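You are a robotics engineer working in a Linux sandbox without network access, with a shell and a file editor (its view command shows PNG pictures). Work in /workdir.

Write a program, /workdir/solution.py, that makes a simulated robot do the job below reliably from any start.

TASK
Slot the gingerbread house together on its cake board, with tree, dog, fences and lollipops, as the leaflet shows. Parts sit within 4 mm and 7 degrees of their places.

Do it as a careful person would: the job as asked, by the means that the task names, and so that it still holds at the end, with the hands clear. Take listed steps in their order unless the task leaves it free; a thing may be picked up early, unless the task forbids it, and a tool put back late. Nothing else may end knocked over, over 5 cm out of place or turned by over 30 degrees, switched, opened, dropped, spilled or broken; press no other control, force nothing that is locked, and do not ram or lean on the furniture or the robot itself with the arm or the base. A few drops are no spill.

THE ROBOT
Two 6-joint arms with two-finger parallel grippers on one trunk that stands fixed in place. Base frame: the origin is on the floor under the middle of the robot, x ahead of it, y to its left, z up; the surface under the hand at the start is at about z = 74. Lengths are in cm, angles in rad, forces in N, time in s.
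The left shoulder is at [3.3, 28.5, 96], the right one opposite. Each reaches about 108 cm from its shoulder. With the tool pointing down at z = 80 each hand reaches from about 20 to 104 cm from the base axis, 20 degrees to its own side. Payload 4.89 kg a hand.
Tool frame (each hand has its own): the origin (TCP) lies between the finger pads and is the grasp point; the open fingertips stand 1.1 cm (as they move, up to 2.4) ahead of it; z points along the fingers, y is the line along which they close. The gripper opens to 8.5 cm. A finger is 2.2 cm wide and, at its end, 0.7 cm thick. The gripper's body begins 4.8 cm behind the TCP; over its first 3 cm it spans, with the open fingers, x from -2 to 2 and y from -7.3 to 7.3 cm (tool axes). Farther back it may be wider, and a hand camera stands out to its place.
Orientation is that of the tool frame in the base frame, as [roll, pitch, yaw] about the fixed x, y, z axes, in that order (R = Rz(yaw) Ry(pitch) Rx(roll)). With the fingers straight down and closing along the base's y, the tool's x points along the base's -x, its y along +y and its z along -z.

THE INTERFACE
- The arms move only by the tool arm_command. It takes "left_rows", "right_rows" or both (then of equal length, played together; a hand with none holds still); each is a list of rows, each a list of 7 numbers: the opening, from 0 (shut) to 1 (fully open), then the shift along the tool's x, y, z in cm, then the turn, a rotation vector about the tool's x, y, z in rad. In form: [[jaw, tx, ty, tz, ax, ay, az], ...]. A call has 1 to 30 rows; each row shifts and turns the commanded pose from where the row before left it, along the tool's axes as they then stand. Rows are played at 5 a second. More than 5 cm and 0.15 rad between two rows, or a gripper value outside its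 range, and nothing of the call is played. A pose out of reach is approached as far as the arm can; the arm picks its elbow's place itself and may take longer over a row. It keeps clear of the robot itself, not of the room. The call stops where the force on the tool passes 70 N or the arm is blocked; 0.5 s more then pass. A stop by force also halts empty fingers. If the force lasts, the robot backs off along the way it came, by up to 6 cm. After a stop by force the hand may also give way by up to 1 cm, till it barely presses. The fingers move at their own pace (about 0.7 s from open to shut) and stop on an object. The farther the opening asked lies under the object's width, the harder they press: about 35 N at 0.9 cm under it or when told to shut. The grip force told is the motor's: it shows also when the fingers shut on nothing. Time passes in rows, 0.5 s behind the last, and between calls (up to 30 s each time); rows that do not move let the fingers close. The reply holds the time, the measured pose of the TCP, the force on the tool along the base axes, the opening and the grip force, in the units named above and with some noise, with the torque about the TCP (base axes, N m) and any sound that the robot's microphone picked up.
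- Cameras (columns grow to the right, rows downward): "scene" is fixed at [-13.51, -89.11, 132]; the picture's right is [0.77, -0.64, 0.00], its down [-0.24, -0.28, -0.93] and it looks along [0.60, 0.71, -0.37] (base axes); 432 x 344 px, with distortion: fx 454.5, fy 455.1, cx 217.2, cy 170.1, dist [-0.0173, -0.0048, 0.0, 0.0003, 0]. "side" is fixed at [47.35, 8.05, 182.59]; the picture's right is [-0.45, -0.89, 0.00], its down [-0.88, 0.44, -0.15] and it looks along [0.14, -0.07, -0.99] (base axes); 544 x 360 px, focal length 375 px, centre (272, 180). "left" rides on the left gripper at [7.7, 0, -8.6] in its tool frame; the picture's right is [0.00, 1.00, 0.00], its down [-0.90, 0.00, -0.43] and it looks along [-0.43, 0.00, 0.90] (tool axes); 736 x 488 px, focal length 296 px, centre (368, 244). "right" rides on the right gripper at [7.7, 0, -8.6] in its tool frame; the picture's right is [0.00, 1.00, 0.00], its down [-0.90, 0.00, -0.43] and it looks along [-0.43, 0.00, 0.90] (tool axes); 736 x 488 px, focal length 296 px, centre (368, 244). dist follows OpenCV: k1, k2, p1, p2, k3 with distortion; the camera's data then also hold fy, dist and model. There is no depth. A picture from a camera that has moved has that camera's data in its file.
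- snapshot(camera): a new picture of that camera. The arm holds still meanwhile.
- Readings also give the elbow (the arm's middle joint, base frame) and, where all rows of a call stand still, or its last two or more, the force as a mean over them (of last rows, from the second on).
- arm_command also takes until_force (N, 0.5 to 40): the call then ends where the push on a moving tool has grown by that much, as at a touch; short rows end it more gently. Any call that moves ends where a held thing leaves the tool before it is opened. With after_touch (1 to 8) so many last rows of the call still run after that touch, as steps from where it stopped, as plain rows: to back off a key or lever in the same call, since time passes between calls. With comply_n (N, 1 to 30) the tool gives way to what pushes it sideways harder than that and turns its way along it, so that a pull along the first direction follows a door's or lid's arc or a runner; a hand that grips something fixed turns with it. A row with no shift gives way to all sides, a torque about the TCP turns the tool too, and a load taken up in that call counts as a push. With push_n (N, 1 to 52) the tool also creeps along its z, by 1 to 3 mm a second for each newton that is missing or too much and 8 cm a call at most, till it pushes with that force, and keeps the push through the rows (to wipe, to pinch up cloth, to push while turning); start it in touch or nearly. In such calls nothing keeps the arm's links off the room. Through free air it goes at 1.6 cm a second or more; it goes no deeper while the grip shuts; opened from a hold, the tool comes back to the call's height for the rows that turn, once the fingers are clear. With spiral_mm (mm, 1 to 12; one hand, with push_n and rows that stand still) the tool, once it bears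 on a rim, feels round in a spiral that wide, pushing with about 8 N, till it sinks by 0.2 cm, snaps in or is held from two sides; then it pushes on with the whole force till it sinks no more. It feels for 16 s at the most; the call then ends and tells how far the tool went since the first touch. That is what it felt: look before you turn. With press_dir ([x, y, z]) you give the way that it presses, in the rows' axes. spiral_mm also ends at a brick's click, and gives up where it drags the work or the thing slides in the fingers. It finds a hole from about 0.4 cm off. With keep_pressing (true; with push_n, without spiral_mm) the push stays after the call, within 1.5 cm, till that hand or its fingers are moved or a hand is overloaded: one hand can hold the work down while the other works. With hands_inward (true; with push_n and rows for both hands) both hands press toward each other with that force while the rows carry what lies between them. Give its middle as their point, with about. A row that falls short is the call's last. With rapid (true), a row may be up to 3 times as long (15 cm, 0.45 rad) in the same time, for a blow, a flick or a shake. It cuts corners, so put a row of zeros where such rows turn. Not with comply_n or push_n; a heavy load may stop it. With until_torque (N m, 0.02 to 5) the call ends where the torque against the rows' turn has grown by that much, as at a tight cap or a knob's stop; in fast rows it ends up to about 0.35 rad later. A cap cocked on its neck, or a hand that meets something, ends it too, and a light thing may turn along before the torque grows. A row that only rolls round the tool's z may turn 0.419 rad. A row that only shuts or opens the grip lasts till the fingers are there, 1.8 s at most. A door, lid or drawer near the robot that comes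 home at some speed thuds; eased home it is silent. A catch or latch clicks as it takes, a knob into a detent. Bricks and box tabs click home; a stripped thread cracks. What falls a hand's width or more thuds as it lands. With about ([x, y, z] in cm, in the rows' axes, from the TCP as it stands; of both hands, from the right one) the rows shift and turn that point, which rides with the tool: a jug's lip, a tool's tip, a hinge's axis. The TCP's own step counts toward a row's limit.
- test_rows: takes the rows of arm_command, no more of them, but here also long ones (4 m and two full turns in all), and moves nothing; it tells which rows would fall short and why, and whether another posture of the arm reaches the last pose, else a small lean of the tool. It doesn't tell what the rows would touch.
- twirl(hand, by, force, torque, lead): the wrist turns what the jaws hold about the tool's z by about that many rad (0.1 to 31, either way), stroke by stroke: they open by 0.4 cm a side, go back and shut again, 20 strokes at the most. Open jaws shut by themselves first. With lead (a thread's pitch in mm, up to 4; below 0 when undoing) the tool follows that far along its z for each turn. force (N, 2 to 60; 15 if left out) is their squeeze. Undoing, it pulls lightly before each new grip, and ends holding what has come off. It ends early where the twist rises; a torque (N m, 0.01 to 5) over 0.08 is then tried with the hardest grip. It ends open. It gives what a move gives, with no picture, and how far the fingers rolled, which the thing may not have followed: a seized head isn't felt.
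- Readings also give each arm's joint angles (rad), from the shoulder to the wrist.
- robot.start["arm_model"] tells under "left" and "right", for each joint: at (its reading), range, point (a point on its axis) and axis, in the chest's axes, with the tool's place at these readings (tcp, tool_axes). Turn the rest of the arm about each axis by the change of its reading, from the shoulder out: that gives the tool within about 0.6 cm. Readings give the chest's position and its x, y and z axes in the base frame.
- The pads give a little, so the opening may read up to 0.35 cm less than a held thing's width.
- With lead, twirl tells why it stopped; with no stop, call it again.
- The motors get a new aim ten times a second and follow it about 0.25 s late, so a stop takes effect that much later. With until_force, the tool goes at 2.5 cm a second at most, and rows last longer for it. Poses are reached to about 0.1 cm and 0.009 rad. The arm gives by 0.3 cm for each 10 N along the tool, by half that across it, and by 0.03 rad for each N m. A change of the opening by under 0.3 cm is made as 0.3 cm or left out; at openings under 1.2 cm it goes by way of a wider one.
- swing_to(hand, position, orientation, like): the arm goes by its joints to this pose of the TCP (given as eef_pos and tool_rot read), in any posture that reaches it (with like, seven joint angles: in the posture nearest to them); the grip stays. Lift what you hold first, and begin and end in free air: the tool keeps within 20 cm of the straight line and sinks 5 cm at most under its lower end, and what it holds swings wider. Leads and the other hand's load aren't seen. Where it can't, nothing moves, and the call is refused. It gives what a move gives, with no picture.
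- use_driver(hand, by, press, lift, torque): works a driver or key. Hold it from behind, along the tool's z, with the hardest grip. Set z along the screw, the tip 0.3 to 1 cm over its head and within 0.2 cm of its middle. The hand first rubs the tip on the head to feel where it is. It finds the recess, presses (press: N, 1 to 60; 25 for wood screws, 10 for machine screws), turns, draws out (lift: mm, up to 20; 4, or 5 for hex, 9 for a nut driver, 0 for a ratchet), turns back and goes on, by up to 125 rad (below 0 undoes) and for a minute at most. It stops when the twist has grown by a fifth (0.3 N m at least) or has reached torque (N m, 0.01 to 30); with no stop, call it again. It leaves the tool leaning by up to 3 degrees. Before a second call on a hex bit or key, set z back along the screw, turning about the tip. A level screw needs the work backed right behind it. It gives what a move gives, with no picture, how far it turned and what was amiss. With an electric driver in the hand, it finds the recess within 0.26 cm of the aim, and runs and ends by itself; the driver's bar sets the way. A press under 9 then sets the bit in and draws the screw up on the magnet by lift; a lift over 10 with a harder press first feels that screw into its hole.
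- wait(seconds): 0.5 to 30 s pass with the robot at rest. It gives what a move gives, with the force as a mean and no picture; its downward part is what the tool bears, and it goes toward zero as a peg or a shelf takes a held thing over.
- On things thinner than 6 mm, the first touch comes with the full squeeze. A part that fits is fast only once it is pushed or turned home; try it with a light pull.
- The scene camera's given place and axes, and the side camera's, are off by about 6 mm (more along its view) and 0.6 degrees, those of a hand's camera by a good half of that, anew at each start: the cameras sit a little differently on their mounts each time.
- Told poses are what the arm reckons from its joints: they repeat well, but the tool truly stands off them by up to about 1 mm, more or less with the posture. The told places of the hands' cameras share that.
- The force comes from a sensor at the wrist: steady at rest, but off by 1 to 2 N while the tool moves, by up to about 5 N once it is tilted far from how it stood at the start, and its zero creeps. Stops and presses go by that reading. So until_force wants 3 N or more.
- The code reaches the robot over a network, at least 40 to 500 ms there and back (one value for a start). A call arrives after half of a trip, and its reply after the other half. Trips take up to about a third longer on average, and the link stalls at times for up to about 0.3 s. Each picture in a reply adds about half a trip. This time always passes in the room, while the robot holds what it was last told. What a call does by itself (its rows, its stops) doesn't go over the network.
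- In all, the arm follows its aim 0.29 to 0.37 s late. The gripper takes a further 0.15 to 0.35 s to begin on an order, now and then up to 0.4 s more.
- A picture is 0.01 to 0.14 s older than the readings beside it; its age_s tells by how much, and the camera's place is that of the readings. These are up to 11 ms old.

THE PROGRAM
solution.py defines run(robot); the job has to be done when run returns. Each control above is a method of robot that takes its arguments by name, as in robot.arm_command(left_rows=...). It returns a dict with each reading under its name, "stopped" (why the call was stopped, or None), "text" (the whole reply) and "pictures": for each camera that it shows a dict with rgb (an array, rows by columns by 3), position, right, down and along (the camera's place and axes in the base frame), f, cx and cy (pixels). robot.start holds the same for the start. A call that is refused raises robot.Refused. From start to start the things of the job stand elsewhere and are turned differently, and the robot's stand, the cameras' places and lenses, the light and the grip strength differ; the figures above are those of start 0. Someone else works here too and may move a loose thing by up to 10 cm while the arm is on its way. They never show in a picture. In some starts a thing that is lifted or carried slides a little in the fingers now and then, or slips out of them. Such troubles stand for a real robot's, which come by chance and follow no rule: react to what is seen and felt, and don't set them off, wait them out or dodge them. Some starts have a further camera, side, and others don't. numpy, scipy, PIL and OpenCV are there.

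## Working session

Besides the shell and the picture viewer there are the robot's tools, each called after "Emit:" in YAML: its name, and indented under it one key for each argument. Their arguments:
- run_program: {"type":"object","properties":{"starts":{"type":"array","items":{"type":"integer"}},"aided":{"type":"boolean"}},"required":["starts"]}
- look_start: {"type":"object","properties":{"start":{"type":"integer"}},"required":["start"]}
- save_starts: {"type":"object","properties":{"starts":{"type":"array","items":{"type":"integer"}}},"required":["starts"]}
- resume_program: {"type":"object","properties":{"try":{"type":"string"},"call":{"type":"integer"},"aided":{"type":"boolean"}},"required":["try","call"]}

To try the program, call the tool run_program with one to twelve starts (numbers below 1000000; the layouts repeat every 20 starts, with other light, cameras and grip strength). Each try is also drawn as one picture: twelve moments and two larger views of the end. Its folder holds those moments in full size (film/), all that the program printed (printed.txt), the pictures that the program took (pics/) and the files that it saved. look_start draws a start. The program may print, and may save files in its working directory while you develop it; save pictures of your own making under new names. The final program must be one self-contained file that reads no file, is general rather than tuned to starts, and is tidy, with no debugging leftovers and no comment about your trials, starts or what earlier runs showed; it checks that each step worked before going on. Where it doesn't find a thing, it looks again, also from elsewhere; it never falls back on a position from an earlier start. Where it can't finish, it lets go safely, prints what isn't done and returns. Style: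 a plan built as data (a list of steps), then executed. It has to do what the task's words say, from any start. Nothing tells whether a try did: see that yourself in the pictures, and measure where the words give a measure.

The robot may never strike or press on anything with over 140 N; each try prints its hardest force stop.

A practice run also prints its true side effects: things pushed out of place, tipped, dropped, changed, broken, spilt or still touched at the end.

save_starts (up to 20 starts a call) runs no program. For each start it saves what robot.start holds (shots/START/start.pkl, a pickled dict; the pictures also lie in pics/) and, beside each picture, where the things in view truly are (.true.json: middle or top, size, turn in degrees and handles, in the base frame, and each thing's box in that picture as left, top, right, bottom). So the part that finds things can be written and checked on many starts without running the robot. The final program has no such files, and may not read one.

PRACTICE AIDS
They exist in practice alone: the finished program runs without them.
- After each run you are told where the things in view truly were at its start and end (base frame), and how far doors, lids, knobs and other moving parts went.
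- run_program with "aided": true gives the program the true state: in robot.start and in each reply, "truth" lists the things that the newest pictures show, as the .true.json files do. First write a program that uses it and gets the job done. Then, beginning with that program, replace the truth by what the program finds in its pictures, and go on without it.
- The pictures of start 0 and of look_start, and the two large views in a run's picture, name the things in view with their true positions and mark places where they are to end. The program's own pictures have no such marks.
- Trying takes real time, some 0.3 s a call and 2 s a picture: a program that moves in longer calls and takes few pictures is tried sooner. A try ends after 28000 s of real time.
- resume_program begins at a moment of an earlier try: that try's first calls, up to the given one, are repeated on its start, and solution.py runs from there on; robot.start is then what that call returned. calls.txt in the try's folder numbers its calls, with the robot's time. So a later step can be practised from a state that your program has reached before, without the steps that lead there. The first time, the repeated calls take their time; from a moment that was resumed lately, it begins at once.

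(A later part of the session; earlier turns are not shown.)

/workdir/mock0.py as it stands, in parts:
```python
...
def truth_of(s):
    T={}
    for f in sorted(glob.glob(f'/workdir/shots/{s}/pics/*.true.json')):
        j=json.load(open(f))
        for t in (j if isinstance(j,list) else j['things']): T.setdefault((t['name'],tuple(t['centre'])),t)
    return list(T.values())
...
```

```bash
cd /workdir && cat src/d_motion.py
```

```text
# ----------------------------------------------------------------- motion

HANDS = ("left", "right")
DOWN = pose(np.diag([-1.0, 1.0, -1.0]))


class Trouble(Exception):
    """A step didn't work out."""


def other(hand):
    return HANDS[hand == "left"]


def from_reading(position, angles):
    roll, pitch, yaw = angles
    return shift(position) @ turn(yaw * Z) @ turn(pitch * Y) @ turn(roll * X)


class Arm:
    """The kinematics of one arm, elbow up.

    A posture is: pan, the upper arm's lean, the elbow's bend, the lean of the
    wrist's link, the tool's angle to the shoulder's axis, and the tool's roll.
    """

    def __init__(self, model, chest):
        base, shoulder, _, elbow, wrist, knuckle, flange = np.array(model["point"]) + chest
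        tool_z = np.array(model["axis"][6]) * np.sign(np.array(model["axis"][6]) @ (model["tcp"] + chest - flange))
        side = unit(np.array(model["axis"][1]))
        self.base = base
        self.upper_offset, self.fore_offset, self.wrist_offset = (np.array([shoulder, elbow, knuckle]) - base) @ side
        self.upper = np.linalg.norm(np.cross(elbow - shoulder, side))
        self.fore = np.linalg.norm(np.cross(wrist - elbow, side))
        self.link = np.linalg.norm(np.cross(flange - knuckle, tool_z))
        self.hand = (model["tcp"] + chest - knuckle) @ tool_z
        self.ranges = np.array(model["range"])

    def posture(self, tool, strict=True):
        """The posture for a tool pose; None where that is out of reach or too near a limit."""
        tool_z = tool[:3, 2]
        centre = tool[:3, 3] - self.hand * tool_z - self.base
        pan = np.arctan2(centre[1], centre[0]) - np.arcsin(np.clip(self.wrist_offset / np.hypot(*centre[:2]), -1, 1))
        out, side = np.array([np.cos(pan), np.sin(pan), 0]), np.array([-np.sin(pan), np.cos(pan), 0])
        link_axis = unit(np.cross(tool_z, side))
        radial, height = (centre - self.link * link_axis) @ out, centre[2] - self.link * link_axis[2]
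        cosine = (radial ** 2 + height ** 2 - self.upper ** 2 - self.fore ** 2) / (2 * self.upper * self.fore)
        bend = np.arccos(np.clip(cosine, -1, 1))
        lean = np.arctan2(radial, height) - np.arctan2(self.fore * np.sin(bend), self.upper + self.fore * np.cos(bend))
        roll = np.arctan2(np.cross(link_axis, -tool[:3, 0]) @ tool_z, -link_axis @ tool[:3, 0])
        result = np.array([pan, lean, bend, np.arctan2(link_axis @ out, link_axis[2]), np.arccos(tool_z @ side), roll])
        return result if not strict or self.allows(result) else None

    def allows(self, posture):
        _, lean, bend, link_lean, tool_angle, roll = posture
        wrist = lean + bend + np.pi / 2 - link_lean
        return (0.3 < bend < self.ranges[3][1] - 0.25 and self.ranges[1][0] + 0.2 < lean < self.ranges[1][1] - 0.2
                and 0.1 < wrist < 3.4 and np.sin(tool_angle) > 0.4 and abs(roll) < self.ranges[6][1] - 0.1)

    def strain(self, *tools):
        """How awkward the worst of these tool poses is for the arm; infinite if one is out of reach."""
        postures = [self.posture(tool) for tool in tools]
        if any(posture is None for posture in postures):
            return np.inf
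        return max(3 * max(0.6 - bend, 0) + 3 * max(0.75 - np.sin(tool_angle), 0) + 0.1 * abs(roll)
                   + max(abs(roll) - 2.4, 0) for _, _, bend, _, tool_angle, roll in postures)

    def _chain(self, posture):
        pan, lean, bend, link_lean, tool_angle, _ = posture
        out, side = np.array([np.cos(pan), np.sin(pan), 0]), np.array([-np.sin(pan), np.cos(pan), 0])
        upper, fore, link_axis = (np.sin(a) * out + np.cos(a) * Z for a in (lean, lean + bend, link_lean))
        elbow = self.base + self.upper * upper
        tool_z = np.cos(tool_angle) * side + np.sin(tool_angle) * np.cross(side, link_axis)
        return side, elbow, elbow + self.fore * fore, link_axis, tool_z

    def tool(self, posture):
        side, _, wrist, link_axis, tool_z = self._chain(posture)
        position = wrist + self.wrist_offset * side + self.link * link_axis + self.hand * tool_z
        return axes(np.cross(link_axis, tool_z), tool_z, position) @ turn(posture[5] * Z)

    def balls(self, posture):
        """Balls that cover the arm up to the gripper, as rows of centre and radius."""
        side, elbow, wrist, link_axis, tool_z = self._chain(posture)
        knuckle = wrist + self.wrist_offset * side
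        centre = knuckle + self.link * link_axis
        inward = np.sign(self.wrist_offset) * side
        rods = [(self.base + self.upper_offset * side, elbow + self.upper_offset * side, 7.0, 6),
                (elbow + self.fore_offset * side, wrist + self.fore_offset * side, 5.2, 9),
                (wrist - 2 * inward, knuckle, 4.8, 4), (knuckle - 2 * link_axis, centre, 4.8, 4),
                (centre - 2 * tool_z, centre + 9 * tool_z, 4.6, 4)]
        return np.vstack([np.c_[np.linspace(a, b, count), np.full(count, radius)] for a, b, radius, count in rods])


class Rig:
    """The robot and what it knows of the things around it."""

    def __init__(self, robot):
        self.robot = robot
        self.reading = robot.start
        chest = np.array(robot.start["chest position"])
        self.arms = {hand: Arm(robot.start["arm_model"][hand], chest) for hand in HANDS}
        self.aim = {hand: self.tool(hand) for hand in HANDS}
        self.order = {hand: min(self.opening(hand), FULL_OPENING) for hand in HANDS}
        self.nominal = {hand: inverse(self.tool(hand)) @ self._camera(robot.start["pictures"][hand]) for hand in HANDS}
        self.mounts = {hand: Mount(self.nominal[hand]) for hand in HANDS}
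        self.bodies = []

    # readings

    def tool(self, hand):
        return from_reading(self.reading[f"{hand}_eef_pos"], self.reading[f"{hand}_tool_rot"])

    def opening(self, hand):
        return self.reading[f"{hand}_grip_width"]

    def force(self, hand):
        return np.array(self.reading[f"{hand}_contact_force"])

    def where(self, body):
        return body.pose if body.hand is None else self.tool(body.hand) @ body.pose

    def held(self, hand):
        return [body for body in self.bodies if body.hand == hand]

    @staticmethod
    def _camera(picture):
        return axes(picture["down"], picture["along"], picture["position"])

    def view(self, hand, picture=None):
        picture = picture or self.robot.snapshot(camera=hand)["pictures"][hand]
        return self.view_from(hand, self._camera(picture) @ inverse(self.nominal[hand]), self.opening(hand), picture)

    def view_from(self, hand, tool, opening, picture=None):
        """The view from this tool pose; without a picture it serves to tell what would be in sight."""
        tools = {other(hand): self.tool(other(hand)), hand: tool}
        openings = {other(hand): self.opening(other(hand)), hand: opening}
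        openings = {name: width + 0.2 * bool(self.held(name)) for name, width in openings.items()}
        return View(hand, picture or self.robot.start["pictures"][hand], tools, openings, self.mounts[hand])

    # commands

    def play(self, hand, poses, opening=None, rest=0, **options):
        """Leads the tool through the poses.  Returns False if the robot stopped on the way."""
        if opening is not None:
            self.order[hand] = float(np.clip(opening, 0, FULL_OPENING))
        jaw, rows, last = self.order[hand] / FULL_OPENING, [], self.aim[hand]
        for target in poses:
            distance, angle = gap(last, target)
            count = int(max(distance / 4.5, angle / 0.14)) + 1
            for goal in [between(last, target, (k + 1) / count) for k in range(count)]:
                rows.append([jaw, *map(float, to_step(inverse(last) @ goal))])
                last = goal
        rows += [[jaw, 0, 0, 0, 0, 0, 0]] * rest
        for first in range(0, len(rows), 30):
            self.reading = self.robot.arm_command(**{f"{hand}_rows": rows[first:first + 30]}, **options)
            if self.reading["stopped"]:
                break
        distance, angle = gap(last, self.tool(hand))
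        arrived = not self.reading["stopped"] and distance < 0.6 and angle < 0.05
        self.aim[hand] = last if arrived and "push_n" not in options and "comply_n" not in options else self.tool(hand)
        return arrived

    def line(self, hand, goal, step=3.0, **options):
        """Moves the tool straight to a pose, by so many cm a row."""
        start = self.aim[hand]
        count = int(gap(start, goal)[0] / step) + 1
        return self.play(hand, [between(start, goal, (k + 1) / count) for k in range(count)], **options)

    def set_opening(self, hand, opening):
        self.play(hand, [], opening, rest=5)
        return self.opening(hand)

    def home_in(self, hand, start, goal, points):
        """Goes from start to goal, again with a correction while points that ride with the tool miss their line."""
        along = unit(goal[:3, 3] - start[:3, 3])
        for _ in range(3):
            self.line(hand, start, 1.5)
            if not self.line(hand, goal, 0.3, rest=3, until_force=6):
                return False
            miss = carry(self.tool(hand), points) - carry(goal, points)
            if np.linalg.norm(np.cross(miss, along), axis=1).max() < 0.05:
                break
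            self.aim[hand] = self.tool(hand)
        return True

    # clearances

    def hand_room(self, tool, opening, load=(), ignore=(), within=2.0):
        """The least gap between the things at rest and a gripper at this pose with its load."""
        movers = [(gripper(opening), tool)] + [(solid, tool @ offset) for solid, offset in load]
        room = min(within, min(carry(place, solid.skin)[:, 2].min() for solid, place in movers) - TABLE)
        for body in self.bodies:
            if body.hand is None and body not in ignore:
                for solid, place in movers:
                    room = min(room, clearance(solid, place, body.solid, body.pose, max(room, 0.01)))
        return room

    def _balls(self, hand, posture, load):
        """Balls that cover an arm's links, and balls that cover its gripper and its load."""
        tool = self.arms[hand].tool(posture)
        fingers = np.array([[0, 0, -11, 4.6], [0, 3.5, -6, 3.2], [0, -3.5, -6, 3.2], [0, 3, -0.5, 2.8],
                            [0, -3, -0.5, 2.8], [8.4, 0, -10.2, 3.3]])
        extra = [np.r_[carry(tool @ offset, solid.middle), solid.radius] for solid, offset in load]
        return self.arms[hand].balls(posture), np.vstack([np.c_[carry(tool, fingers[:, :3]), fingers[:, 3]], *extra])

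    def load(self, hand):
        return [(body.solid, body.pose) for body in self.held(hand)]

    def arm_room(self, hand, posture):
        """The least gap between the arm's links and the things at rest."""
        balls = self.arms[hand].balls(posture)[6:]
        room = (balls[:, 2] - balls[:, 3]).min() - TABLE
        for body in self.bodies:
            local = carry(inverse(body.pose), balls[:, :3])
            if body.hand is None and np.linalg.norm(local - body.solid.middle, axis=1).min() < body.solid.radius + 9:
                room = min(room, (body.solid.distance(local, 9) - balls[:, 3]).min())
        return room

    def links_room(self, hand, posture, opposite):
        """The least gaps between the two arms: where a link is concerned, and roughly between the hands."""
        def room(a, b):
            return (np.linalg.norm(a[:, None, :3] - b[:, :3], axis=2) - a[:, 3:] - b[:, 3]).min()

        links, end = self._balls(hand, posture, self.load(hand))
        far_links, far_end = self._balls(other(hand), opposite, self.load(other(hand)))
        return min(room(links, far_links), room(links, far_end), room(end, far_links)), room(end, far_end)

    def arms_room(self, hand, posture, opening):
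        """The least gap between this arm and the other one as it stands, with their loads."""
        name = other(hand)
        links, hands = self.links_room(hand, posture, self.arms[name].posture(self.tool(name), False))
        if hands < 3:
            tool = self.arms[hand].tool(posture)
            mine = [(gripper(opening), np.eye(4))] + self.load(hand)
            theirs = [(gripper(self.opening(name)), np.eye(4))] + self.load(name)
            hands = min(clearance(a, tool @ a_pose, b, self.tool(name) @ b_pose)
                        for a, a_pose in mine for b, b_pose in theirs)
        return min(links, hands)

    def is_clear(self, hand, posture, room, opening):
        return (self.arms_room(hand, posture, opening) > room and self.arm_room(hand, posture) > 1.0
                and self.hand_room(self.arms[hand].tool(posture), opening, self.load(hand), within=room + 0.1) > room)

    # paths

    def _stretch(self, hand, first, last, pace):
        arm = self.arms[hand]
        distance, _ = gap(arm.tool(first), arm.tool(last))
        change = np.abs(last - first)
        count = int(max(distance / pace, np.linalg.norm([change[0] + change[5], change[3], change[4]]) / 0.12)) + 1
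        return [first + (last - first) * (k + 1) / count for k in range(count)]

    def route(self, hand, goal, opening):
        """Tool poses that lead to the goal clear of everything, or None."""
        arm, start = self.arms[hand], self.aim[hand]
        first, last = arm.posture(start, False), arm.posture(goal)
        if last is None:
            return None

        def raised(tool, height):
            for back in (0, 4, 10, 18):
                toward = unit((arm.base - tool[:3, 3]) * (1, 1, 0))
                posture = arm.posture(shift(max(height - tool[2, 3], 0) * Z + back * toward) @ tool)
                if posture is not None:
                    return posture

        low = min(start[2, 3], goal[2, 3])
        plans = [[first, last]]
        plans += [[first, raised(start, low + rise), raised(goal, low + rise), last] for rise in (3, 6, 10, 15, 21, 28)]
        home = arm.posture(self.home(hand))
        plans += [[first, raised(start, height), home, raised(goal, height), last] for height in (low + 6, 104, 112)]
        for stops in plans:
            if any(stop is None for stop in stops):
                continue
            postures = [p for a, b in zip(stops, stops[1:]) if np.abs(a - b).max() > 1e-3
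                        for p in self._stretch(hand, a, b, 3.0)]
            tools = [arm.tool(posture) for posture in postures]
            ends = [min(np.linalg.norm(tool[:3, 3] - end[:3, 3]) for end in (start, goal)) for tool in tools]
            order = sorted(range(len(tools) - 1), key=lambda k: (k % 4, k))
            if all(self.is_clear(hand, postures[k], min(2.0, 0.25 * ends[k] - 0.3), opening) for k in order):
                return tools[:-1] + [goal]
        return None

    def home(self, hand):
        return shift(44, 40 if hand == "left" else -40, 104) @ DOWN

    def travel(self, hand, goal, opening=None, rest=4):
        """Takes the hand to a pose through free air; the other arm, if it is empty, makes way where it has to."""
        if max(np.divide(gap(self.aim[hand], self.tool(hand)), (0.15, 0.01))) > 1:
            self.aim[hand] = self.tool(hand)
        name, widest = other(hand), max(self.opening(hand), opening or 0)
        posture = self.arms[hand].posture(goal)
        if posture is None:
            raise Trouble(f"the {hand} hand can't reach where it has to go")
        path = self.route(hand, goal, widest) if self.held(name) or self.arms_room(hand, posture, widest) > 2 else None
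        if path is None and not self.held(name) and self.park(name):
            path = self.route(hand, goal, widest)
        if path is None:
            raise Trouble(f"the {hand} hand finds no clear way")
        if not self.play(hand, path, opening, rest):
            raise Trouble(f"the {hand} hand didn't get there: {self.reading['stopped'] or 'it fell short'}")

    def park(self, hand):
        path = self.route(hand, self.home(hand), self.opening(hand))
        return bool(path) and self.play(hand, path)

    def viewpoint(self, hand, target, distance, heading, dip, roll=0.0):
        """The tool pose whose camera looks at the target along this heading, dipping so far under the level."""
        along = np.array([np.cos(heading) * np.cos(dip), np.sin(heading) * np.cos(dip), -np.sin(dip)])
        right = np.array([-np.sin(heading), np.cos(heading), 0])
        camera = axes(np.cross(along, right), along, target - distance * along) @ turn(roll * Z) @ turn(-0.15 * X)
        return camera @ inverse(self.nominal[hand])
```

```bash
cd /workdir && cat src/e_kit.py src/f_scene.py
```

```text
# ---------------------------------------------------- the parts and grips

HALF_TURN = turn(np.pi * Z)
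BACK = shift(0, 0, -4.5)


@dataclass(eq=False)
class Grip:
    """A way to hold a part: the tool's pose in the part's frame and the width between the pads."""
    tool: np.ndarray
    width: float
    cost: float
    flat: bool
    firm: bool

    @property
    def opening(self):
        return min(self.width + 1.5, FULL_OPENING)

    def play(self):
        """The doubt of the held part's pose: it can slide along the pads and turn between them."""
        rocking = 0.01 if self.flat else 0.1
        return doubt((0.4, 0.04, 0.4, rocking, 0.12, rocking), self.tool @ shift(0, 0, 1.3))


def face_grips(centre, approach, cost, tilts=(0, 12, 25, 38), closing=Y, width=THICK):
    """Grips with the pads' ends flat on two faces, round this centre, leaning by the tilts to either side."""
    return [Grip(axes(closing, approach, centre) @ turn(tilt * DEG * Y) @ shift(0, 0, 1.05 - fingertip(width)) @ flip,
                 width, cost + (tilt / 30) ** 2, True, True)
            for tilt in sorted({*tilts, *np.negative(tilts)}) for flip in (np.eye(4), HALF_TURN)]


def tip_grips(deepest, approach, closing, width, cost, tilts=(0, 15, 30), firm=False):
    """Grips with the fingertips on a low thing; however they lean, they go no deeper than this point."""
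    return [Grip(axes(closing, approach, deepest) @ shift(0, 0, -0.5 * np.sin(abs(tilt) * DEG)) @ turn(tilt * DEG * Y)
                 @ shift(0.6 * np.sign(tilt), 0, -fingertip(width)) @ flip, width, cost + (tilt / 25) ** 2, False, firm)
            for tilt in sorted({*tilts, *np.negative(tilts)}) for flip in (np.eye(4), HALF_TURN)]


def edge_grips(x, z, angle, width, cost=0.0):
    """Grips across two edges of a plate that lies on either face."""
    closing = np.cos(angle * DEG) * X + np.sin(angle * DEG) * Z
    return [grip for side in (1, -1)
            for grip in tip_grips((x, side * 0.22, z), side * Y, closing, width, 1.5 + cost, (0, 15))]


def plate_grips(*spots):
    """Grips from the top at the first spot (x, z), and at a cost at the others and their mirror images."""
    (x, z), *others = spots
    return face_grips((x, 0, z), -Z, 0) + [grip for x, z in others for side in (1, -1)
                                           for grip in face_grips((side * x, 0, z), -Z, 0.7)]


def side_grips(x, z):
    return [grip for side in (1, -1) for grip in face_grips((side * x, 0, z), -side * X, 2.5, (0, 25))]


def heading(angle):
    return np.cos(angle * DEG) * X + np.sin(angle * DEG) * Y


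@dataclass(eq=False)
class Kind:
    """A shape of part: its grips, the turns that leave it the same and the axis that is up when it lies."""
    solid: Solid
    grips: list
    alike: tuple = (np.eye(4), HALF_TURN)
    lying: tuple = (Y, -Y)


GABLE_KIND = Kind(GABLE, plate_grips((0, 10.95), (2.0, 9.6)) + side_grips(5.6, 3.5)
                  + edge_grips(4.22, 11.55, -35, 1.2) + edge_grips(-4.22, 11.55, 35, 1.2))
WALL_KIND = Kind(WALL, plate_grips((0, 5.55), (1.8, 5.55), (3.8, 5.6)) + side_grips(4.4, 5.0)
                 + edge_grips(0, 3.5, 90, 7.0) + edge_grips(2.1, 3.5, 90, 7.0, 0.5) + edge_grips(-2.1, 3.5, 90, 7.0, 0.5))
FORKED_KIND = Kind(FORKED_HALF, plate_grips((0, 5.45), (1.2, 4.0)) + side_grips(1.7, 2.6) + edge_grips(0, 1.2, 0, 6.4))
POINTED_KIND = Kind(POINTED_HALF, plate_grips((0, 8.2), (1.8, 4.0)) + side_grips(1.9, 2.0) + edge_grips(0, 0.4, 0, 6.4))
DOG_KIND = Kind(DOG, plate_grips((-0.3, 3.5), (1.3, 3.6)) + side_grips(1.5, 3.4) + edge_grips(0, 0.9, 0, 5.6)
                + edge_grips(0.45, 2.2, 90, 4.4, 0.5), alike=(np.eye(4),))
FENCE_KIND = Kind(FENCE, plate_grips((0, 2.95), (1.6, 3.0)) + side_grips(1.7, 2.8) + edge_grips(0, 1.4, 0, 5.6)
                  + edge_grips(0, 2.25, 90, 4.5, 0.5))
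ROOF_KIND = Kind(ROOF, [grip for angle in range(0, 180, 30) for grip in tip_grips(
    (0, 0, THICK + 0.2), -Z, heading(90 + angle), 2.0, 0.6 * np.sin(angle * DEG), (0, 15, 30, 45), True)]
    + [grip for x, y in ((3.2, 0), (-3.2, 0), (0, 5.6), (0, -5.6))
       for grip in face_grips((x, y, THICK / 2), -unit(np.array([x, y, 0])), 4.0, (0, 30), Z)], lying=(Z,))
STICK_KIND = Kind(STICK, [grip for y in (0, 2, -2, 3.8, -3.8) for angle in range(0, 360, 30)
                          for down in [turn(angle * DEG * Y)[:3, 2]]
                          for grip in tip_grips(y * Y + 0.42 * down, down, np.cross(Y, down), 1.4, abs(y) / 4, firm=True)],
                  alike=tuple(flip @ turn(angle * DEG * Y) for flip in (np.eye(4), HALF_TURN)
                              for angle in range(0, 360, 30)), lying=())


def lollipop_kind(tone):
    head = LOLLIPOP_HEAD * Z
    return Kind(lollipop(tone), face_grips(head + 0.3 * Z, -Z, 0, (0, 20, 40), width=1.0)
                + [grip for side in (1, -1) for grip in face_grips(head + 0.3 * side * X, -side * X, 3, (0, 20, 40), width=1.0)]
                + [grip for side in (1, -1) for angle in (0, 25, -25, 45, -45) for grip in tip_grips(
                    head + 0.37 * side * Y, side * Y, turn(angle * DEG * Y)[:3, 0], 3.0, 0.8 + abs(angle) / 40)]
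                + [grip for z in (2.9, 1.6) for angle in range(0, 360, 30) for grip in tip_grips(
                    z * Z + 0.36 * heading(angle), heading(angle), heading(angle + 90), 0.6, (2.9 - z) / 3)])


@dataclass(eq=False)
class Part(Body):
    """A part of the kit: packed in a rack or loose at first, then in a grip, at last in its seat on the board."""
    kind: Kind = None
    rack: Body = None
    slot: np.ndarray = None
    grip: Grip = None
    seat: np.ndarray = None


def new_kit():
    """The two racks and all the parts, as the kit comes packed."""
    house, garden = Body(HOUSE_RACK, None, "house rack"), Body(GARDEN_RACK, None, "garden rack")
    contents = [("door gable", GABLE_KIND, house, 0, 2.5), ("window gable", GABLE_KIND, house, 0, 7.5),
                ("wall", WALL_KIND, house, 0, -2.5), ("wall", WALL_KIND, house, 0, -7.5),
                ("forked tree half", FORKED_KIND, garden, -3.9, 4), ("pointed tree half", POINTED_KIND, garden, 3.9, 4),
                ("dog", DOG_KIND, garden, 0, 0), ("fence", FENCE_KIND, garden, -3.9, -4),
                ("fence", FENCE_KIND, garden, 3.9, -4)]
    loose = [("roof panel", ROOF_KIND), ("roof panel", ROOF_KIND), ("peppermint stick", STICK_KIND),
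             ("red lollipop", lollipop_kind("red")), ("yellow lollipop", lollipop_kind("yellow"))]
    return [garden, house], (
        [Part(kind.solid, None, name, None, kind, rack, shift(x, y, -RACK_DEPTH)) for name, kind, rack, x, y in contents]
        + [Part(kind.solid, None, name, None, kind) for name, kind in loose])


# --------------------------------------------------------- finding things

OVERVIEWS = [((98, 16), 56, 48), ((88, 26), 44, 70), ((68, 24), 44, 82), ((52, 26), 42, 88)]
SECOND_OVERVIEWS = [((92, 38), 48, 58), ((80, 4), 46, 62), ((66, 42), 40, 75), ((56, 8), 40, 80)]
UNSEEN = Body(Solid([Prism([box(30, 125, -75, 75)], TABLE, TABLE + 16)], 5), np.eye(4))
ARM_PLAY = doubt((0.07, 0.07, 0.07, 0.001, 0.001, 0.001))
GOOD_SHARE = 0.55


class Scene:
    """Finds the things on the table and keeps their poses up to date."""

    def __init__(self, rig):
        self.rig = rig
        self.board, self.leaflet = Body(BOARD, None, "cake board"), Body(LEAFLET, None, "leaflet")
        self.racks, self.parts = new_kit()
        self.table = None

    def knows(self, body):
        return body in self.rig.bodies

    def forget(self, body):
        self.rig.bodies = [known for known in self.rig.bodies if known is not body]

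    def inland(self, point):
        """How far a point is from the table's edge, seen from above."""
        return cv2.pointPolygonTest(self.table, (float(point[0]), float(point[1])), True)

    # taking pictures

    def overview(self, stations):
        """Pictures of the whole table from high up, the hands mirroring each other."""
        rig, views = self.rig, []
        for (x, y), distance, dip in stations:
            for hand, side in zip(HANDS, (1, -1)):
                with contextlib.suppress(Trouble):
                    if not rig.held(hand):
                        target = np.array([x, side * y, TABLE])
                        rig.travel(hand, rig.viewpoint(hand, target, distance, 0, dip * DEG), FULL_OPENING)
                        views.append(rig.view(hand))
        return views

    def look_at(self, body, hands=HANDS, earlier=(), also=None):
        """A picture of a body from where much of it shows and the earlier ones weren't taken; None if there is none."""
        rig, place = self.rig, self.rig.where(body)
        prism = body.solid.shown[0]
        middle = carry(place, body.solid.middle)
        target = middle if also is None else (middle + also) / 2
        options = []
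        for hand, farther, angle, dip, roll in itertools.product([hand for hand in hands if not rig.held(hand)],
                                                                 (0, 6, 14), range(0, 360, 24), (30, 50, 70), (0, np.pi)):
            distance = 17 + 0.45 * body.solid.radius + farther
            tool = rig.viewpoint(hand, target, distance, angle * DEG, dip * DEG, roll)
            along = unit(target - carry(tool, rig.nominal[hand][:3, 3]))
            novelty = np.prod([min(1, 0.05 + np.linalg.norm(unit(target - view.camera[:3, 3]) - along)) for view in earlier])
            worth = novelty * np.sqrt(prism.seen_area(along @ place[:3, :3])) / distance / (1 + rig.arms[hand].strain(tool))
            if worth > 0:
                options.append((worth, hand, tool))
        points, ranked = carry(place, body.solid.skin[::len(body.solid.skin) // 40 + 1]), []
        for worth, hand, tool in sorted(options, key=lambda option: -option[0]):
            if len(ranked) >= 4 and worth < sorted(option[0] for option in ranked)[-3]:
                break
            if rig.is_clear(hand, rig.arms[hand].posture(tool), 2.0, FULL_OPENING):
                view = rig.view_from(hand, tool, FULL_OPENING)
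                run, _ = view.cast(points - view.camera[:3, 3], [b for b in rig.bodies if b is not body] + view.grippers())
                ranked.append((worth * np.mean((run > 0.97) & view.framed(view.project(points))) ** 2, hand, tool))
        for _, hand, tool in sorted(ranked, key=lambda option: -option[0])[:4]:
            path = rig.route(hand, tool, FULL_OPENING)
            if path and rig.play(hand, path, FULL_OPENING, rest=4):
                return rig.view(hand)
        return None

    def looks_at(self, body, count, hands=HANDS):
        views = []
        for _ in range(count):
            views += filter(None, [self.look_at(body, hands, views)])
        return views

    # fitting

    def follow(self, body, before):
        """Moves what stands in a rack or on the board along with it."""
        for part in self.parts:
            if part.pose is not None and (part.rack is body or (body is self.board and part.seat is not None)):
                part.pose = body.pose @ inverse(before) @ part.pose

    def adjust(self, views, body, size, reaches=(6, 3, 2)):
        """Fits a body at rest that may be off by about this many cm, and returns the match."""
        before, angle = body.pose, min(size / body.solid.radius * 1.5, 0.3)
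        sizes = (size, size, size, angle, angle, angle) if isinstance(body, Part) else (size, size, 0.05, 0.002, 0.002, angle)
        match = fit(views, {body: body.level_doubt(*sizes)}, self.rig.bodies, reaches, {view: ARM_PLAY for view in views})
        self.follow(body, before)
        return match[body]

    def lay_flat(self, views, part, match):
        """Takes a part to lie flat on what is under it if the views bear that out as well as its fitted pose."""
        fitted = part.pose
        ups = [up for up in part.kind.lying if up @ fitted[2, :3] > 0.75]
        if part.kind is STICK_KIND and abs(fitted[2, 1]) < 0.15:
            ups = [unit(fitted[2, :3] * (1, 0, 1))]
        for up, floor in itertools.product(ups, TABLE + np.array([0, RACK_TOP, BOARD_TOP])):
            tipped = fitted[:3, :3] @ up
            flat = about(part.middle, unit(np.cross(tipped, Z)) * np.arccos(min(tipped[2], 1))) @ fitted
            drop = floor - carry(flat, part.solid.outline)[:, 2].min()
            if abs(drop) < 0.5:
                part.pose = shift(drop * Z) @ flat
                weights = {part: part.level_doubt(0.3, 0.3, 0.02, 0.002, 0.002, 0.1)}
                found = fit(views, weights, self.rig.bodies, (4, 2), {view: ARM_PLAY for view in views})[part]
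                if found.share > match.share - 0.07:
                    return found
                part.pose = fitted
        return match

    def choose(self, views, body, guesses, size):
        """Fits the body from each guess and keeps the best; tells whether that is good enough."""
        results = []
        for guess in guesses:
            before, body.pose = body.pose, guess
            if before is not None:
                self.follow(body, before)
            match = self.adjust(views, body, size, (10, 6, 3, 2) if size > 0.5 else (6, 3, 2))
            if isinstance(body, Part):
                match = self.lay_flat(views, body, match)
            results.append((match.found * match.share * (match.share > GOOD_SHARE), body.pose))
        worth, best = max(results, key=lambda result: result[0], default=(0, None))
        if worth > 12:
            before, body.pose = body.pose, best
            self.follow(body, before)
            self.rig.bodies += [] if self.knows(body) else [body]
        return worth > 12

    def candidates(self, views, solid, level):
        known = [body for body in self.rig.bodies if body is not UNSEEN]
        clues = [Clues(view, known, {prism.tone for prism in solid.shown}) for view in views]
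        return search(clues, solid, self.table, level)

    def find(self, views, body):
        """Searches the views for a body whose place isn't known."""
        self.forget(body)
        if isinstance(body, Part):
            if body.rack and self.knows(body.rack):
                slots = [body.rack.pose @ body.slot @ flip for flip in (np.eye(4), HALF_TURN)]
                if self.choose(views, body, slots, 0.4):
                    return True
            body.rack = None
            return self.choose(views, body, self.candidates(views, body.solid, False), 0.6)
        if body is self.board:
            guesses = [guess @ flip for guess in self.candidates(views, BOARD, True)[:2] for flip in (np.eye(4), HALF_TURN)]
            return self.choose(views, body, guesses, 1.0)
        packed = [part for part in self.parts if part.rack is body]
        stocked = Solid(body.solid.prisms + [prism.moved(part.slot[:3, 3]) for part in packed for prism in part.solid.prisms], 2)
        guesses = self.candidates(views, stocked, True)
        for part in packed:
            self.forget(part)
        if guesses:
            body.pose = guesses[0]
            for part in packed:
                part.pose = body.pose @ part.slot
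            self.rig.bodies += packed
        found = self.choose(views, body, guesses[:2], 1.0)
        for part in packed:
            if not (found and self.find(views, part) if found else False):
                self.forget(part)
        return found

    def tell_gables_apart(self, views):
        """The door gable has a red sweet under its peak where the window gable has none."""
        def redness(gable):
            spots = np.array([(x, side * THICK / 2, 9.6 + z) for side in (1, -1) for x in (-0.2, 0.2) for z in (-0.2, 0.2)])
            seen = []
            for view in views:
                points = carry(gable.pose, spots)
                run, _ = view.cast(points - view.camera[:3, 3], self.rig.bodies + view.grippers())
                pixels = view.project(points)
                seen += list(likeness(sample(view.shade, pixels[None]), "red")[0, (run > 0.99) & view.framed(pixels)])
            return np.mean(seen) if seen else np.nan

        door, window = ([part for part in self.parts if part.name == name][0] for name in ("door gable", "window gable"))
        if self.knows(door) and self.knows(window) and redness(window) > redness(door) + 0.2:
            door.name, window.name = window.name, door.name

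    # surveys

    def survey(self):
        """Finds the table, the board and the leaflet, measures how the cameras sit, then finds the rest."""
        rig = self.rig
        views = [rig.view(hand, rig.robot.start["pictures"][hand]) for hand in HANDS]
        for hand in HANDS:
            rig.line(hand, shift(max(106 - rig.aim[hand][2, 3], 0) * Z) @ rig.aim[hand])
        rig.bodies = [UNSEEN]
        for stations in (OVERVIEWS, SECOND_OVERVIEWS):
            views += self.overview(stations)
            rig.bodies = []
            for hand in HANDS:
                rig.mounts[hand].balance([view.rgb for view in views if view.hand == hand])
            self.table = table_outline(views)
            if self.table is not None:
                self.find_board(views)
            sheets = self.candidates(views, SHEET, True) if self.knows(self.board) else []
            if sheets:
                self.leaflet.pose = sheets[0]
                rig.bodies.append(self.leaflet)
            rig.bodies.append(UNSEEN)
            if self.knows(self.leaflet):
                break
        if not self.knows(self.board):
            raise Trouble("the cake board wasn't found")
        self.calibrate(views)
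        self.forget(UNSEEN)
        for body in self.racks + self.parts:
            if not self.knows(body):
                self.find(views, body)
        self.tell_gables_apart(views)

    def find_board(self, views):
        """Fits the board together with the cameras' places, which are only roughly known so far."""
        mounts, results = self.rig.mounts, []
        for guess in self.candidates(views, BOARD, True)[:2]:
            for flip in (np.eye(4), HALF_TURN):
                self.board.pose = guess @ flip
                for hand in HANDS:
                    mounts[hand].pose = self.rig.nominal[hand]
                match = self.fit_cameras(views, (16, 12, 8, 4, 2))
                results.append((match.share, self.board.pose, [mounts[hand].pose for hand in HANDS]))
        if results:
            share, self.board.pose, (mounts["left"].pose, mounts["right"].pose) = max(results, key=lambda result: result[0])
            self.rig.bodies += [self.board] * (share > GOOD_SHARE)

    def fit_cameras(self, views, reaches, loose_views=None):
        mounts = {mount: doubt((0.4, 0.4, 0.4, 0.008, 0.008, 0.008)) for mount in self.rig.mounts.values()}
        weights = {self.board: doubt((1, 1, 0.03, 0.001, 0.001, 0.05))}
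        return fit(views, weights, [], reaches, loose_views, mounts)[self.board]

    def calibrate(self, views):
        """Adds close views of the board from all round and fits the cameras' places to them."""
        self.rig.bodies.remove(UNSEEN)
        guard = Body(Solid([Prism([box(30, 125, -75, 75)], TABLE, TABLE + 16)], 5), np.eye(4))
        self.rig.bodies.append(UNSEEN)
        for hand in HANDS:
            self.rig.park(other(hand))
            views += self.looks_at(self.board, 5, [hand])
        self.fit_cameras(views, (8, 4, 2))
        for mount in self.rig.mounts.values():
            mount.margin = 0.15
        self.fit_cameras(views, (3, 2), {view: doubt((0.04, 0.04, 0.04, 0.0005, 0.0005, 0.0005)) for view in views})
```

```bash
cd /workdir && cat build.py devrun.py mock0.py dv.py mont.py exp2.py
```

```text
import glob,sys
def text(upto='z'):
    return ''.join(open(f).read() for f in sorted(glob.glob('/workdir/src/*.py')) if f.split('/')[-1][0]<=upto)
if __name__=='__main__':
    t=text()
    open('/workdir/lib.py','w').write(t)
    for extra in sys.argv[1:]: t+='\n\n'+open(extra).read()
    open('/workdir/solution.py','w').write(t)
import pickle as _pk, time as _tm, os as _os
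np.set_printoptions(precision=3,suppress=True,linewidth=170)
_LOG=[]
_oldview=Rig.view
def _view(self,hand,picture=None):
    v=_oldview(self,hand,picture)
    _LOG.append(dict(hand=hand,rgb=v.rgb.astype(np.uint8),f=v.focal,tools=v.tools,openings=v.openings,mount=v.mount.pose.copy(),time=self.reading['time'],
        bodies=[(b.name,b.pose.copy(),b.hand) for b in self.bodies],truth=self.reading.get('truth')))
    v.number=len(_LOG)-1
    return v
Rig.view=_view
def _save():
    for l in _LOG: l['rgb']=cv2.imencode('.png',l['rgb'])[1]
    _pk.dump(_LOG,open('log.pkl','wb'))
def run(robot):
    try: main(robot)
    finally: _save()
import pickle,glob,json,copy,sys
from lib import *
def truth_of(s):
    T={}
    for f in sorted(glob.glob(f'/workdir/shots/{s}/pics/*.true.json')):
        j=json.load(open(f))
        for t in (j if isinstance(j,list) else j['things']): T.setdefault((t['name'],tuple(t['centre'])),t)
    return list(T.values())
def rpy(R): return [np.arctan2(R[2,1],R[2,2]),-np.arcsin(np.clip(R[2,0],-1,1)),np.arctan2(R[1,0],R[0,0])]
class Mock:
    class Refused(Exception): pass
    def __init__(s,n):
        s.start=pickle.load(open(f'/workdir/shots/{n}/start.pkl','rb')); s.start['truth']=truth_of(n)
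        s.r={k:v for k,v in s.start.items() if k not in('pictures','arm_model')}
        s.T={h:from_reading(s.r[h+'_eef_pos'],s.r[h+'_tool_rot']) for h in HANDS}
        s.M={h:inverse(s.T[h])@Rig._camera(s.start['pictures'][h]) for h in HANDS}; s.calls=0; s.pics=0
    def reading(s,stopped=None):
        for h in HANDS: s.r[h+'_eef_pos']=list(s.T[h][:3,3]); s.r[h+'_tool_rot']=rpy(s.T[h])
        s.r['stopped']=stopped; return dict(s.r)
    def arm_command(s,left_rows=(),right_rows=(),**o):
        s.calls+=1
        for h,rows in(('left',left_rows),('right',right_rows)):
            assert len(rows)<=30
            for w in rows:
                assert 0<=w[0]<=1 and np.linalg.norm(w[1:4])<=5 and np.linalg.norm(w[4:])<=.15
                s.T[h]=s.T[h]@from_step(np.array(w[1:])); s.r[h+'_grip_width']=w[0]*8.5; s.r['time']+=.2
        return s.reading()
    def snapshot(s,camera):
        s.pics+=1; p=dict(s.start['pictures'][camera]); C=s.T[camera]@s.M[camera]
        p.update(position=C[:3,3],right=C[:3,0],down=C[:3,1],along=C[:3,2]); return {'pictures':{camera:p}}
import pickle,time,glob,json
from lib import *
from mont import mont
from base import rpy2R
np.set_printoptions(precision=3,suppress=True,linewidth=170)
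def campose(c):
    M=np.stack([c['right'],c['down'],c['along']],1); u,_,vt=np.linalg.svd(M); return pose(u@vt,c['position'])
def old_views(path,mounts=None):
    L=pickle.load(open(path,'rb')); V=[]; mounts=mounts or {}
    for l in L:
        h=l['cam']; tools={k:pose(rpy2R(l['last'][k+'_tool_rot']),l['last'][k+'_eef_pos']) for k in('left','right')}
        l['m']=inverse(tools[h])@campose(l['pic'])
        if h not in mounts: mounts[h]=Mount(l['m']); mounts[h].nom=l['m']
        tools[h]=campose(l['pic'])@inverse(mounts[h].nom)
        v=View(h,l['pic'],tools,{k:l['last'][k+'_grip_width'] for k in tools},mounts[h]); v.tag=l['tag']; v.truth=l['truth']; v.m=l['m']; V.append(v)
    for h in mounts: mounts[h].balance([v.rgb for v in V if v.hand==h][:5])
    return V,mounts
def draw(view,bodies,others=(),scale=2,reach=2,crop=None,grip=False):
    im=cv2.resize(view.rgb.astype(np.uint8),None,fx=scale,fy=scale,interpolation=cv2.INTER_CUBIC)
    allb=list(bodies)+[o for o in others if o not in bodies]; P=[]
    for b in bodies:
        idx=visible_edges(view,b,allb)
        if not len(idx): continue
        px,n,_=edge_pixels(view,b,idx); off,sc=find_edges(view,px,n,b.solid.tones[idx],b.solid.edges[idx,12]>0,reach); P.append(px)
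        for p,o,s in zip(px,off,sc):
            c=(0,255,0) if s>.2 and abs(o)<.6 else (255,255,0) if s>.2 and abs(o)<1.2 else (255,0,255)
            cv2.circle(im,tuple(int(x) for x in ((p+.5)*scale-.5)*16),int(16*max(1,scale/3)),c,-1,cv2.LINE_AA,4)
    if grip:
        for h in view.tools:
            for p in view.project(carry(view.where(Body(None,np.eye(4),hand=h)),gripper(view.openings[h]).outline)):
                if view.framed(p): cv2.circle(im,tuple(int(x) for x in (p+.5)*scale),1,(0,255,255),-1)
    if crop=='auto' and P:
        P=np.vstack(P); a=np.maximum(P.min(0)-15,0)*scale; b=(P.max(0)+15)*scale; im=im[int(a[1]):int(b[1]),int(a[0]):int(b[0])]
    elif crop and crop!='auto': im=im[int(crop[1]*scale):int(crop[3]*scale),int(crop[0]*scale):int(crop[2]*scale)]
    return np.ascontiguousarray(im)
def side_residuals(views,body,others=(),reach=3):
    """median offset in cm of each outline side"""
    out={}
    for v in views:
        idx=visible_edges(v,body,[body]+list(others))
        if not len(idx): continue
        px,n,_=edge_pixels(v,body,idx); off,sc=find_edges(v,px,n,body.solid.tones[idx],body.solid.edges[idx,12]>0,reach)
        E=body.solid.edges[idx]; W=v.where(body)
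        gain=((v.project(carry(W,E[:,:3]+.01*E[:,9:12]))-px)*n).sum(1)/.01
        for e,o,s,g in zip(E,off,sc,gain):
            if s>.3 and g>4: out.setdefault((tuple(e[9:12].round(2)),round(float(e[:3]@e[9:12]),2)),[]).append((o/g,*e[:3]))
    return out
def rect(view,T,ur,vr,s,ax=(0,1)):
    from dev import grid
    u=np.arange(ur[0],ur[1],1/s); v=np.arange(vr[1],vr[0],-1/s)
    P=T[:3,3]+u[None,:,None]*T[:3,ax[0]]+v[:,None,None]*T[:3,ax[1]]
    m=view.project(P).astype(np.float32)
    return grid(cv2.remap(np.float32(view.rgb),m[...,0],m[...,1],cv2.INTER_CUBIC).clip(0,255).astype(np.uint8),ur,vr,s)
def cal0():
    V,M=old_views('runs/007_start0/log.pkl')
    for h in M:
        C=[v for v in V if v.tag=='cal' and v.hand==h]
        B=Body(BOARD,shift(63.7,10.2,76.6)@turn(9*DEG*Z))
        fit(C,{B:[.5,.5,.02,.003,.003,.02]},reaches=(16,16,8,4,2),mounts=[(M[h],[.5]*3+[.01]*3)])
        M[h].margin=.15
        fit(C,{B:[.5,.5,.02,.003,.003,.02]},reaches=(3,2),mounts=[(M[h],[.5]*3+[.01]*3)],loose_views={v:[.03]*3+[.0005]*3 for v in C})
    return V,M,B
def overlay(view,body,T,ur,vr,s,ax=(0,2)):
    im=rect(view,view.where(body)@T,ur,vr,s,ax)
    for p in body.solid.prisms:
        for r in p.rings:
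            if abs(p.basis[ax[0],0])+abs(p.basis[ax[1],1])>1.9:
                q=np.c_[(r[:,0]-ur[0])*s,(vr[1]-r[:,1])*s]
                cv2.polylines(im,[(q*16).astype(np.int32)],True,(255,255,255),1,cv2.LINE_AA,4)
    return im
def logs(run):
    """views of a devrun log, with nominal mounts in .nominal and logged mounts applied"""
    L=pickle.load(open(glob.glob(f'/workdir/runs/{run}')[0]+'/log.pkl','rb')); V=[]; M={}
    for l in L:
        h=l['hand']
        if h not in M: M[h]=Mount(l['mount'].copy()); M[h].nom=l['mount'].copy()
        im=cv2.imdecode(l['rgb'],cv2.IMREAD_COLOR)
        v=View(h,dict(rgb=im,f=l['f'],cx=368,cy=244),l['tools'],l['openings'],M[h]); v.log=l; v.number=len(V); V.append(v)
    for h in M: M[h].balance([v.rgb for v in V if v.hand==h][:3])
    return V,M
def u8(v): return v.rgb.astype(np.uint8)
RED,YELLOW=lollipop('red'),lollipop('yellow')
def truth_bodies(T):
    """upright parts, board, roofs and racks from truth"""
    out={}; P=lambda t,z: shift(*t['centre'][:2],z)@turn(t['yaw']*DEG*Z)
    for t in T:
        n=t['name']; k=n
        while k in out: k+="'"
        if n=='cake board': out[k]=Body(BOARD,P(t,76.6),k)
        elif 'gable' in n: out[k]=Body(GABLE,P(t,74.5),k)
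        elif 'wall' in n: out[k]=Body(WALL,P(t,74.5),k)
        elif 'roof' in n: out[k]=Body(ROOF,P(t,74),k)
        elif 'forked' in n: out[k]=Body(FORKED_HALF,P(t,74.5),k)
        elif 'pointed' in n: out[k]=Body(POINTED_HALF,P(t,74.5),k)
        elif 'dog' in n: out[k]=Body(DOG,P(t,74.5)@shift(.2,0,0),k)
        elif 'fence' in n: out[k]=Body(FENCE,P(t,74.5),k)
        elif n=='leaflet': out[k]=Body(LEAFLET,P(t,74)@turn(np.pi/2*Z)@shift(-9.65,0,0),k)
    out['house rack']=Body(HOUSE_RACK,out['door gable'].pose@shift(0,-2.5,1.5),'house rack')
    out['garden rack']=Body(GARDEN_RACK,out['gingerbread dog'].pose@shift(0,0,1.5),'garden rack')
    return out
def calibrated(run):
    V,M=logs(run); T=list(V[0].log['truth'])+[t for t in V[-1].log['truth'] if t['name']=='leaflet']
    B=truth_bodies(T); b=B['cake board']; C=V[:-1]
    d=doubt([.5,.5,.05,.003,.003,.02]); mm={M[h]:doubt([.5]*3+[.01]*3) for h in M}
    fit(C,{b:d},B.values(),(16,16,8,4,2),mounts=mm)
    for h in M: M[h].margin=.15
    return V,M,B,T
import sys
from PIL import Image
def mont(files,out,cols=3,rot=0,crop=None,scale=1):
    ims=[Image.open(f).convert('RGB') if isinstance(f,str) else Image.fromarray(f) for f in files]
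    if rot: ims=[i.rotate(rot) for i in ims]
    if crop: ims=[i.crop(crop) for i in ims]
    if scale!=1: ims=[i.resize((int(i.width*scale),int(i.height*scale)),Image.LANCZOS) for i in ims]
    w=max(i.width for i in ims); h=max(i.height for i in ims)
    W=Image.new('RGB',(w*min(cols,len(ims)),h*((len(ims)+cols-1)//cols)))
    for k,i in enumerate(ims): W.paste(i,((k%cols)*w,(k//cols)*h))
    W.save(out)
def main(robot):
    r=Rig(robot); T=robot.start['truth']

    r.view('left',robot.start['pictures']['left']); r.view('right',robot.start['pictures']['right'])
    for h,s in(('left',1),('right',-1)):
        r.play(h,[shift(0,0,108-r.aim[h][2,3])@r.aim[h]])
    for x,y in((70,24),(46,28)):
        for h,s in(('left',1),('right',-1)):
            r.travel(h,r.viewpoint(h,np.array([x+2,s*y,74.]),44,0,90*DEG),FULL_OPENING,rest=4)
        for h in HANDS: r.view(h)
    b=[t for t in T if t['name']=='cake board'][0]
    c=np.r_[b['centre'][:2],76.5]
    r.bodies=[Body(Solid([Prism([box(35,100,-50,55)],74,88)],3),np.eye(4),'zone'),Body(LEAFLET,shift(max(94,c[0]+24),c[1],74),'leaflet')]
    for h,s in(('right',-1),('left',1)):
        r.travel(other(h),r.home(other(h)))
        for az,el,d in ((0,80,30),(-60,60,30),(-110,85,27),(-30,45,36),(40,65,29)):
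            try:
                r.travel(h,r.viewpoint(h,c,d,s*az*DEG,el*DEG),rest=4); r.view(h)
            except Trouble as e: print(h,az,e)
    for h in HANDS:
        try:
            r.travel(h,r.viewpoint(h,np.array([max(103,c[0]+33),c[1],88.]),38,0,35*DEG),rest=4); r.view(h); break
        except Trouble as e: print(e)
```

View /workdir/start0/pics/000_side.png

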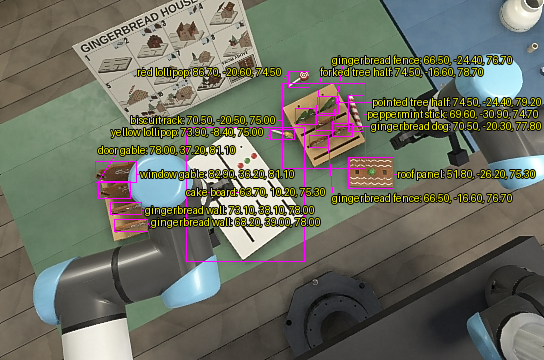

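```bash
cd /workdir; python3 -c "
from mock0 import *
for t in truth_of(0): print({k:v for k,v in t.items() if k not in ('box',)})
"; ls runs runs/012_start13; cat t14.py
```

```text
{'name': 'cake board', 'centre': [63.7, 10.2, 75.3], 'size': [32.6, 21.6, 2.6], 'yaw': 9.0, 'tilt': 0, 'foot_top_z': [74.0, 76.6]}
{'name': 'window gable', 'centre': [82.9, 36.2, 81.1], 'size': [14.4, 0.7, 13.2], 'yaw': -101.0, 'tilt': 0, 'foot_top_z': [74.5, 87.7]}
{'name': 'door gable', 'centre': [78.0, 37.2, 81.1], 'size': [14.4, 0.7, 13.2], 'yaw': -101.0, 'tilt': 0, 'foot_top_z': [74.5, 87.7]}
{'name': 'gingerbread wall', 'centre': [68.2, 39.0, 78.0], 'size': [11.4, 0.7, 7.0], 'yaw': -101.0, 'tilt': 0, 'foot_top_z': [74.5, 81.5]}
{'name': 'gingerbread wall', 'centre': [73.1, 38.1, 78.0], 'size': [11.4, 0.7, 7.0], 'yaw': -101.0, 'tilt': 0, 'foot_top_z': [74.5, 81.5]}
{'name': 'roof panel', 'centre': [50.4, 34.9, 75.3], 'size': [8.6, 12.8, 2.6], 'yaw': -167.0, 'tilt': 0, 'foot_top_z': [74.0, 76.6]}
{'name': 'roof panel', 'centre': [51.8, -26.2, 75.3], 'size': [8.6, 12.8, 2.6], 'yaw': 152.0, 'tilt': 0, 'foot_top_z': [74.0, 76.6]}
{'name': 'peppermint stick', 'centre': [69.6, -30.9, 74.7], 'size': [1.4, 11.0, 1.4], 'yaw': -101.0, 'tilt': 9, 'foot_top_z': [73.9, 75.5]}
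{'name': 'forked tree half', 'centre': [74.5, -16.6, 78.7], 'size': [6.4, 0.7, 8.4], 'yaw': -90.0, 'tilt': 0, 'foot_top_z': [74.5, 82.9]}
{'name': 'pointed tree half', 'centre': [74.5, -24.4, 79.2], 'size': [6.4, 0.7, 9.4], 'yaw': -90.0, 'tilt': 0, 'foot_top_z': [74.5, 83.9]}
{'name': 'gingerbread dog', 'centre': [70.5, -20.3, 77.8], 'size': [6.4, 0.7, 6.7], 'yaw': -90.0, 'tilt': 0, 'foot_top_z': [74.5, 81.2]}
{'name': 'gingerbread fence', 'centre': [66.5, -16.6, 76.7], 'size': [5.6, 0.7, 4.5], 'yaw': -90.0, 'tilt': 0, 'foot_top_z': [74.5, 79.0]}
{'name': 'gingerbread fence', 'centre': [66.5, -24.4, 76.7], 'size': [5.6, 0.7, 4.5], 'yaw': -90.0, 'tilt': 0, 'foot_top_z': [74.5, 79.0]}
{'name': 'red lollipop', 'centre': [86.7, -20.6, 74.5], 'size': [3.0, 1.0, 7.4], 'yaw': 9.0, 'tilt': 90, 'foot_top_z': [74.0, 75.0]}
{'name': 'yellow lollipop', 'centre': [73.9, -8.4, 75.0], 'size': [3.0, 1.0, 7.4], 'yaw': 42.0, 'tilt': 78, 'foot_top_z': [72.8, 77.3]}
{'name': 'biscuit rack', 'centre': [70.5, -20.5, 75.0], 'size': [17.0, 20.0, 2.0], 'yaw': -90.0, 'tilt': 0, 'foot_top_z': [74.0, 76.0]}
runs:
002_start1
003_start0
004_start0
005_start0
006_start0
007_start0
008_start0
009_start0
012_start1
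012_start10
012_start12
012_start13
012_start16
012_start19
012_start2
012_start7

runs/012_start13:
calls.txt
film
film.png
log.pkl
pics
printed.txt
solution.py
from dv import *
for s in (1,2,7,10,12,13,16,19):
    V,M,B,T=calibrated(f'012_start{s}'); O=V[:6]+V[6:-1:3]
    known=[B['cake board'],B['leaflet']]; t=time.time(); line=[]
    cl=[Clues(v,known,['wood']) for v in O]; P=search(cl,HOUSE_RACK,True)
    for n in('house rack','garden rack'):
        d=[to_step(inverse(B[n].pose)@p@turn(f*np.pi*Z)) for p in P for f in(0,1)]; k=np.argmin([np.linalg.norm(x*[1,1,1,10,10,10]) for x in d]); line.append((k//2,d[k][[0,1,5]].round(2)))
    known=[b for n,b in B.items() if 'roof' not in n]
    for name,solid in(('roof panel',ROOF),('roof panel',ROOF),('peppermint stick',STICK),('red lollipop',RED),('yellow lollipop',YELLOW)):
        cl=[Clues(v,known,[p.tone for p in solid.shown]) for v in O]; P=search(cl,solid); res=[]
        for p in P[:4]:
            b=Body(solid,p); m=fit(O,{b:b.level_doubt(.5,.5,.5,.15,.15,.15)},known,(6,4,2))[b]; res.append((m.found,m.share,b))
        f,sh,b=max(res,key=lambda r:r[0]*r[1]); known.append(b)
        e=min((b.middle-t['centre'] for t in T if t['name']==name),key=np.linalg.norm)
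        line.append((name[:3],[round(r[1],2) for r in res],e.round(1),int(np.degrees(np.arccos(b.pose[2,2 if solid is ROOF else 1])))))
    print(s,round(time.time()-t),line)
```

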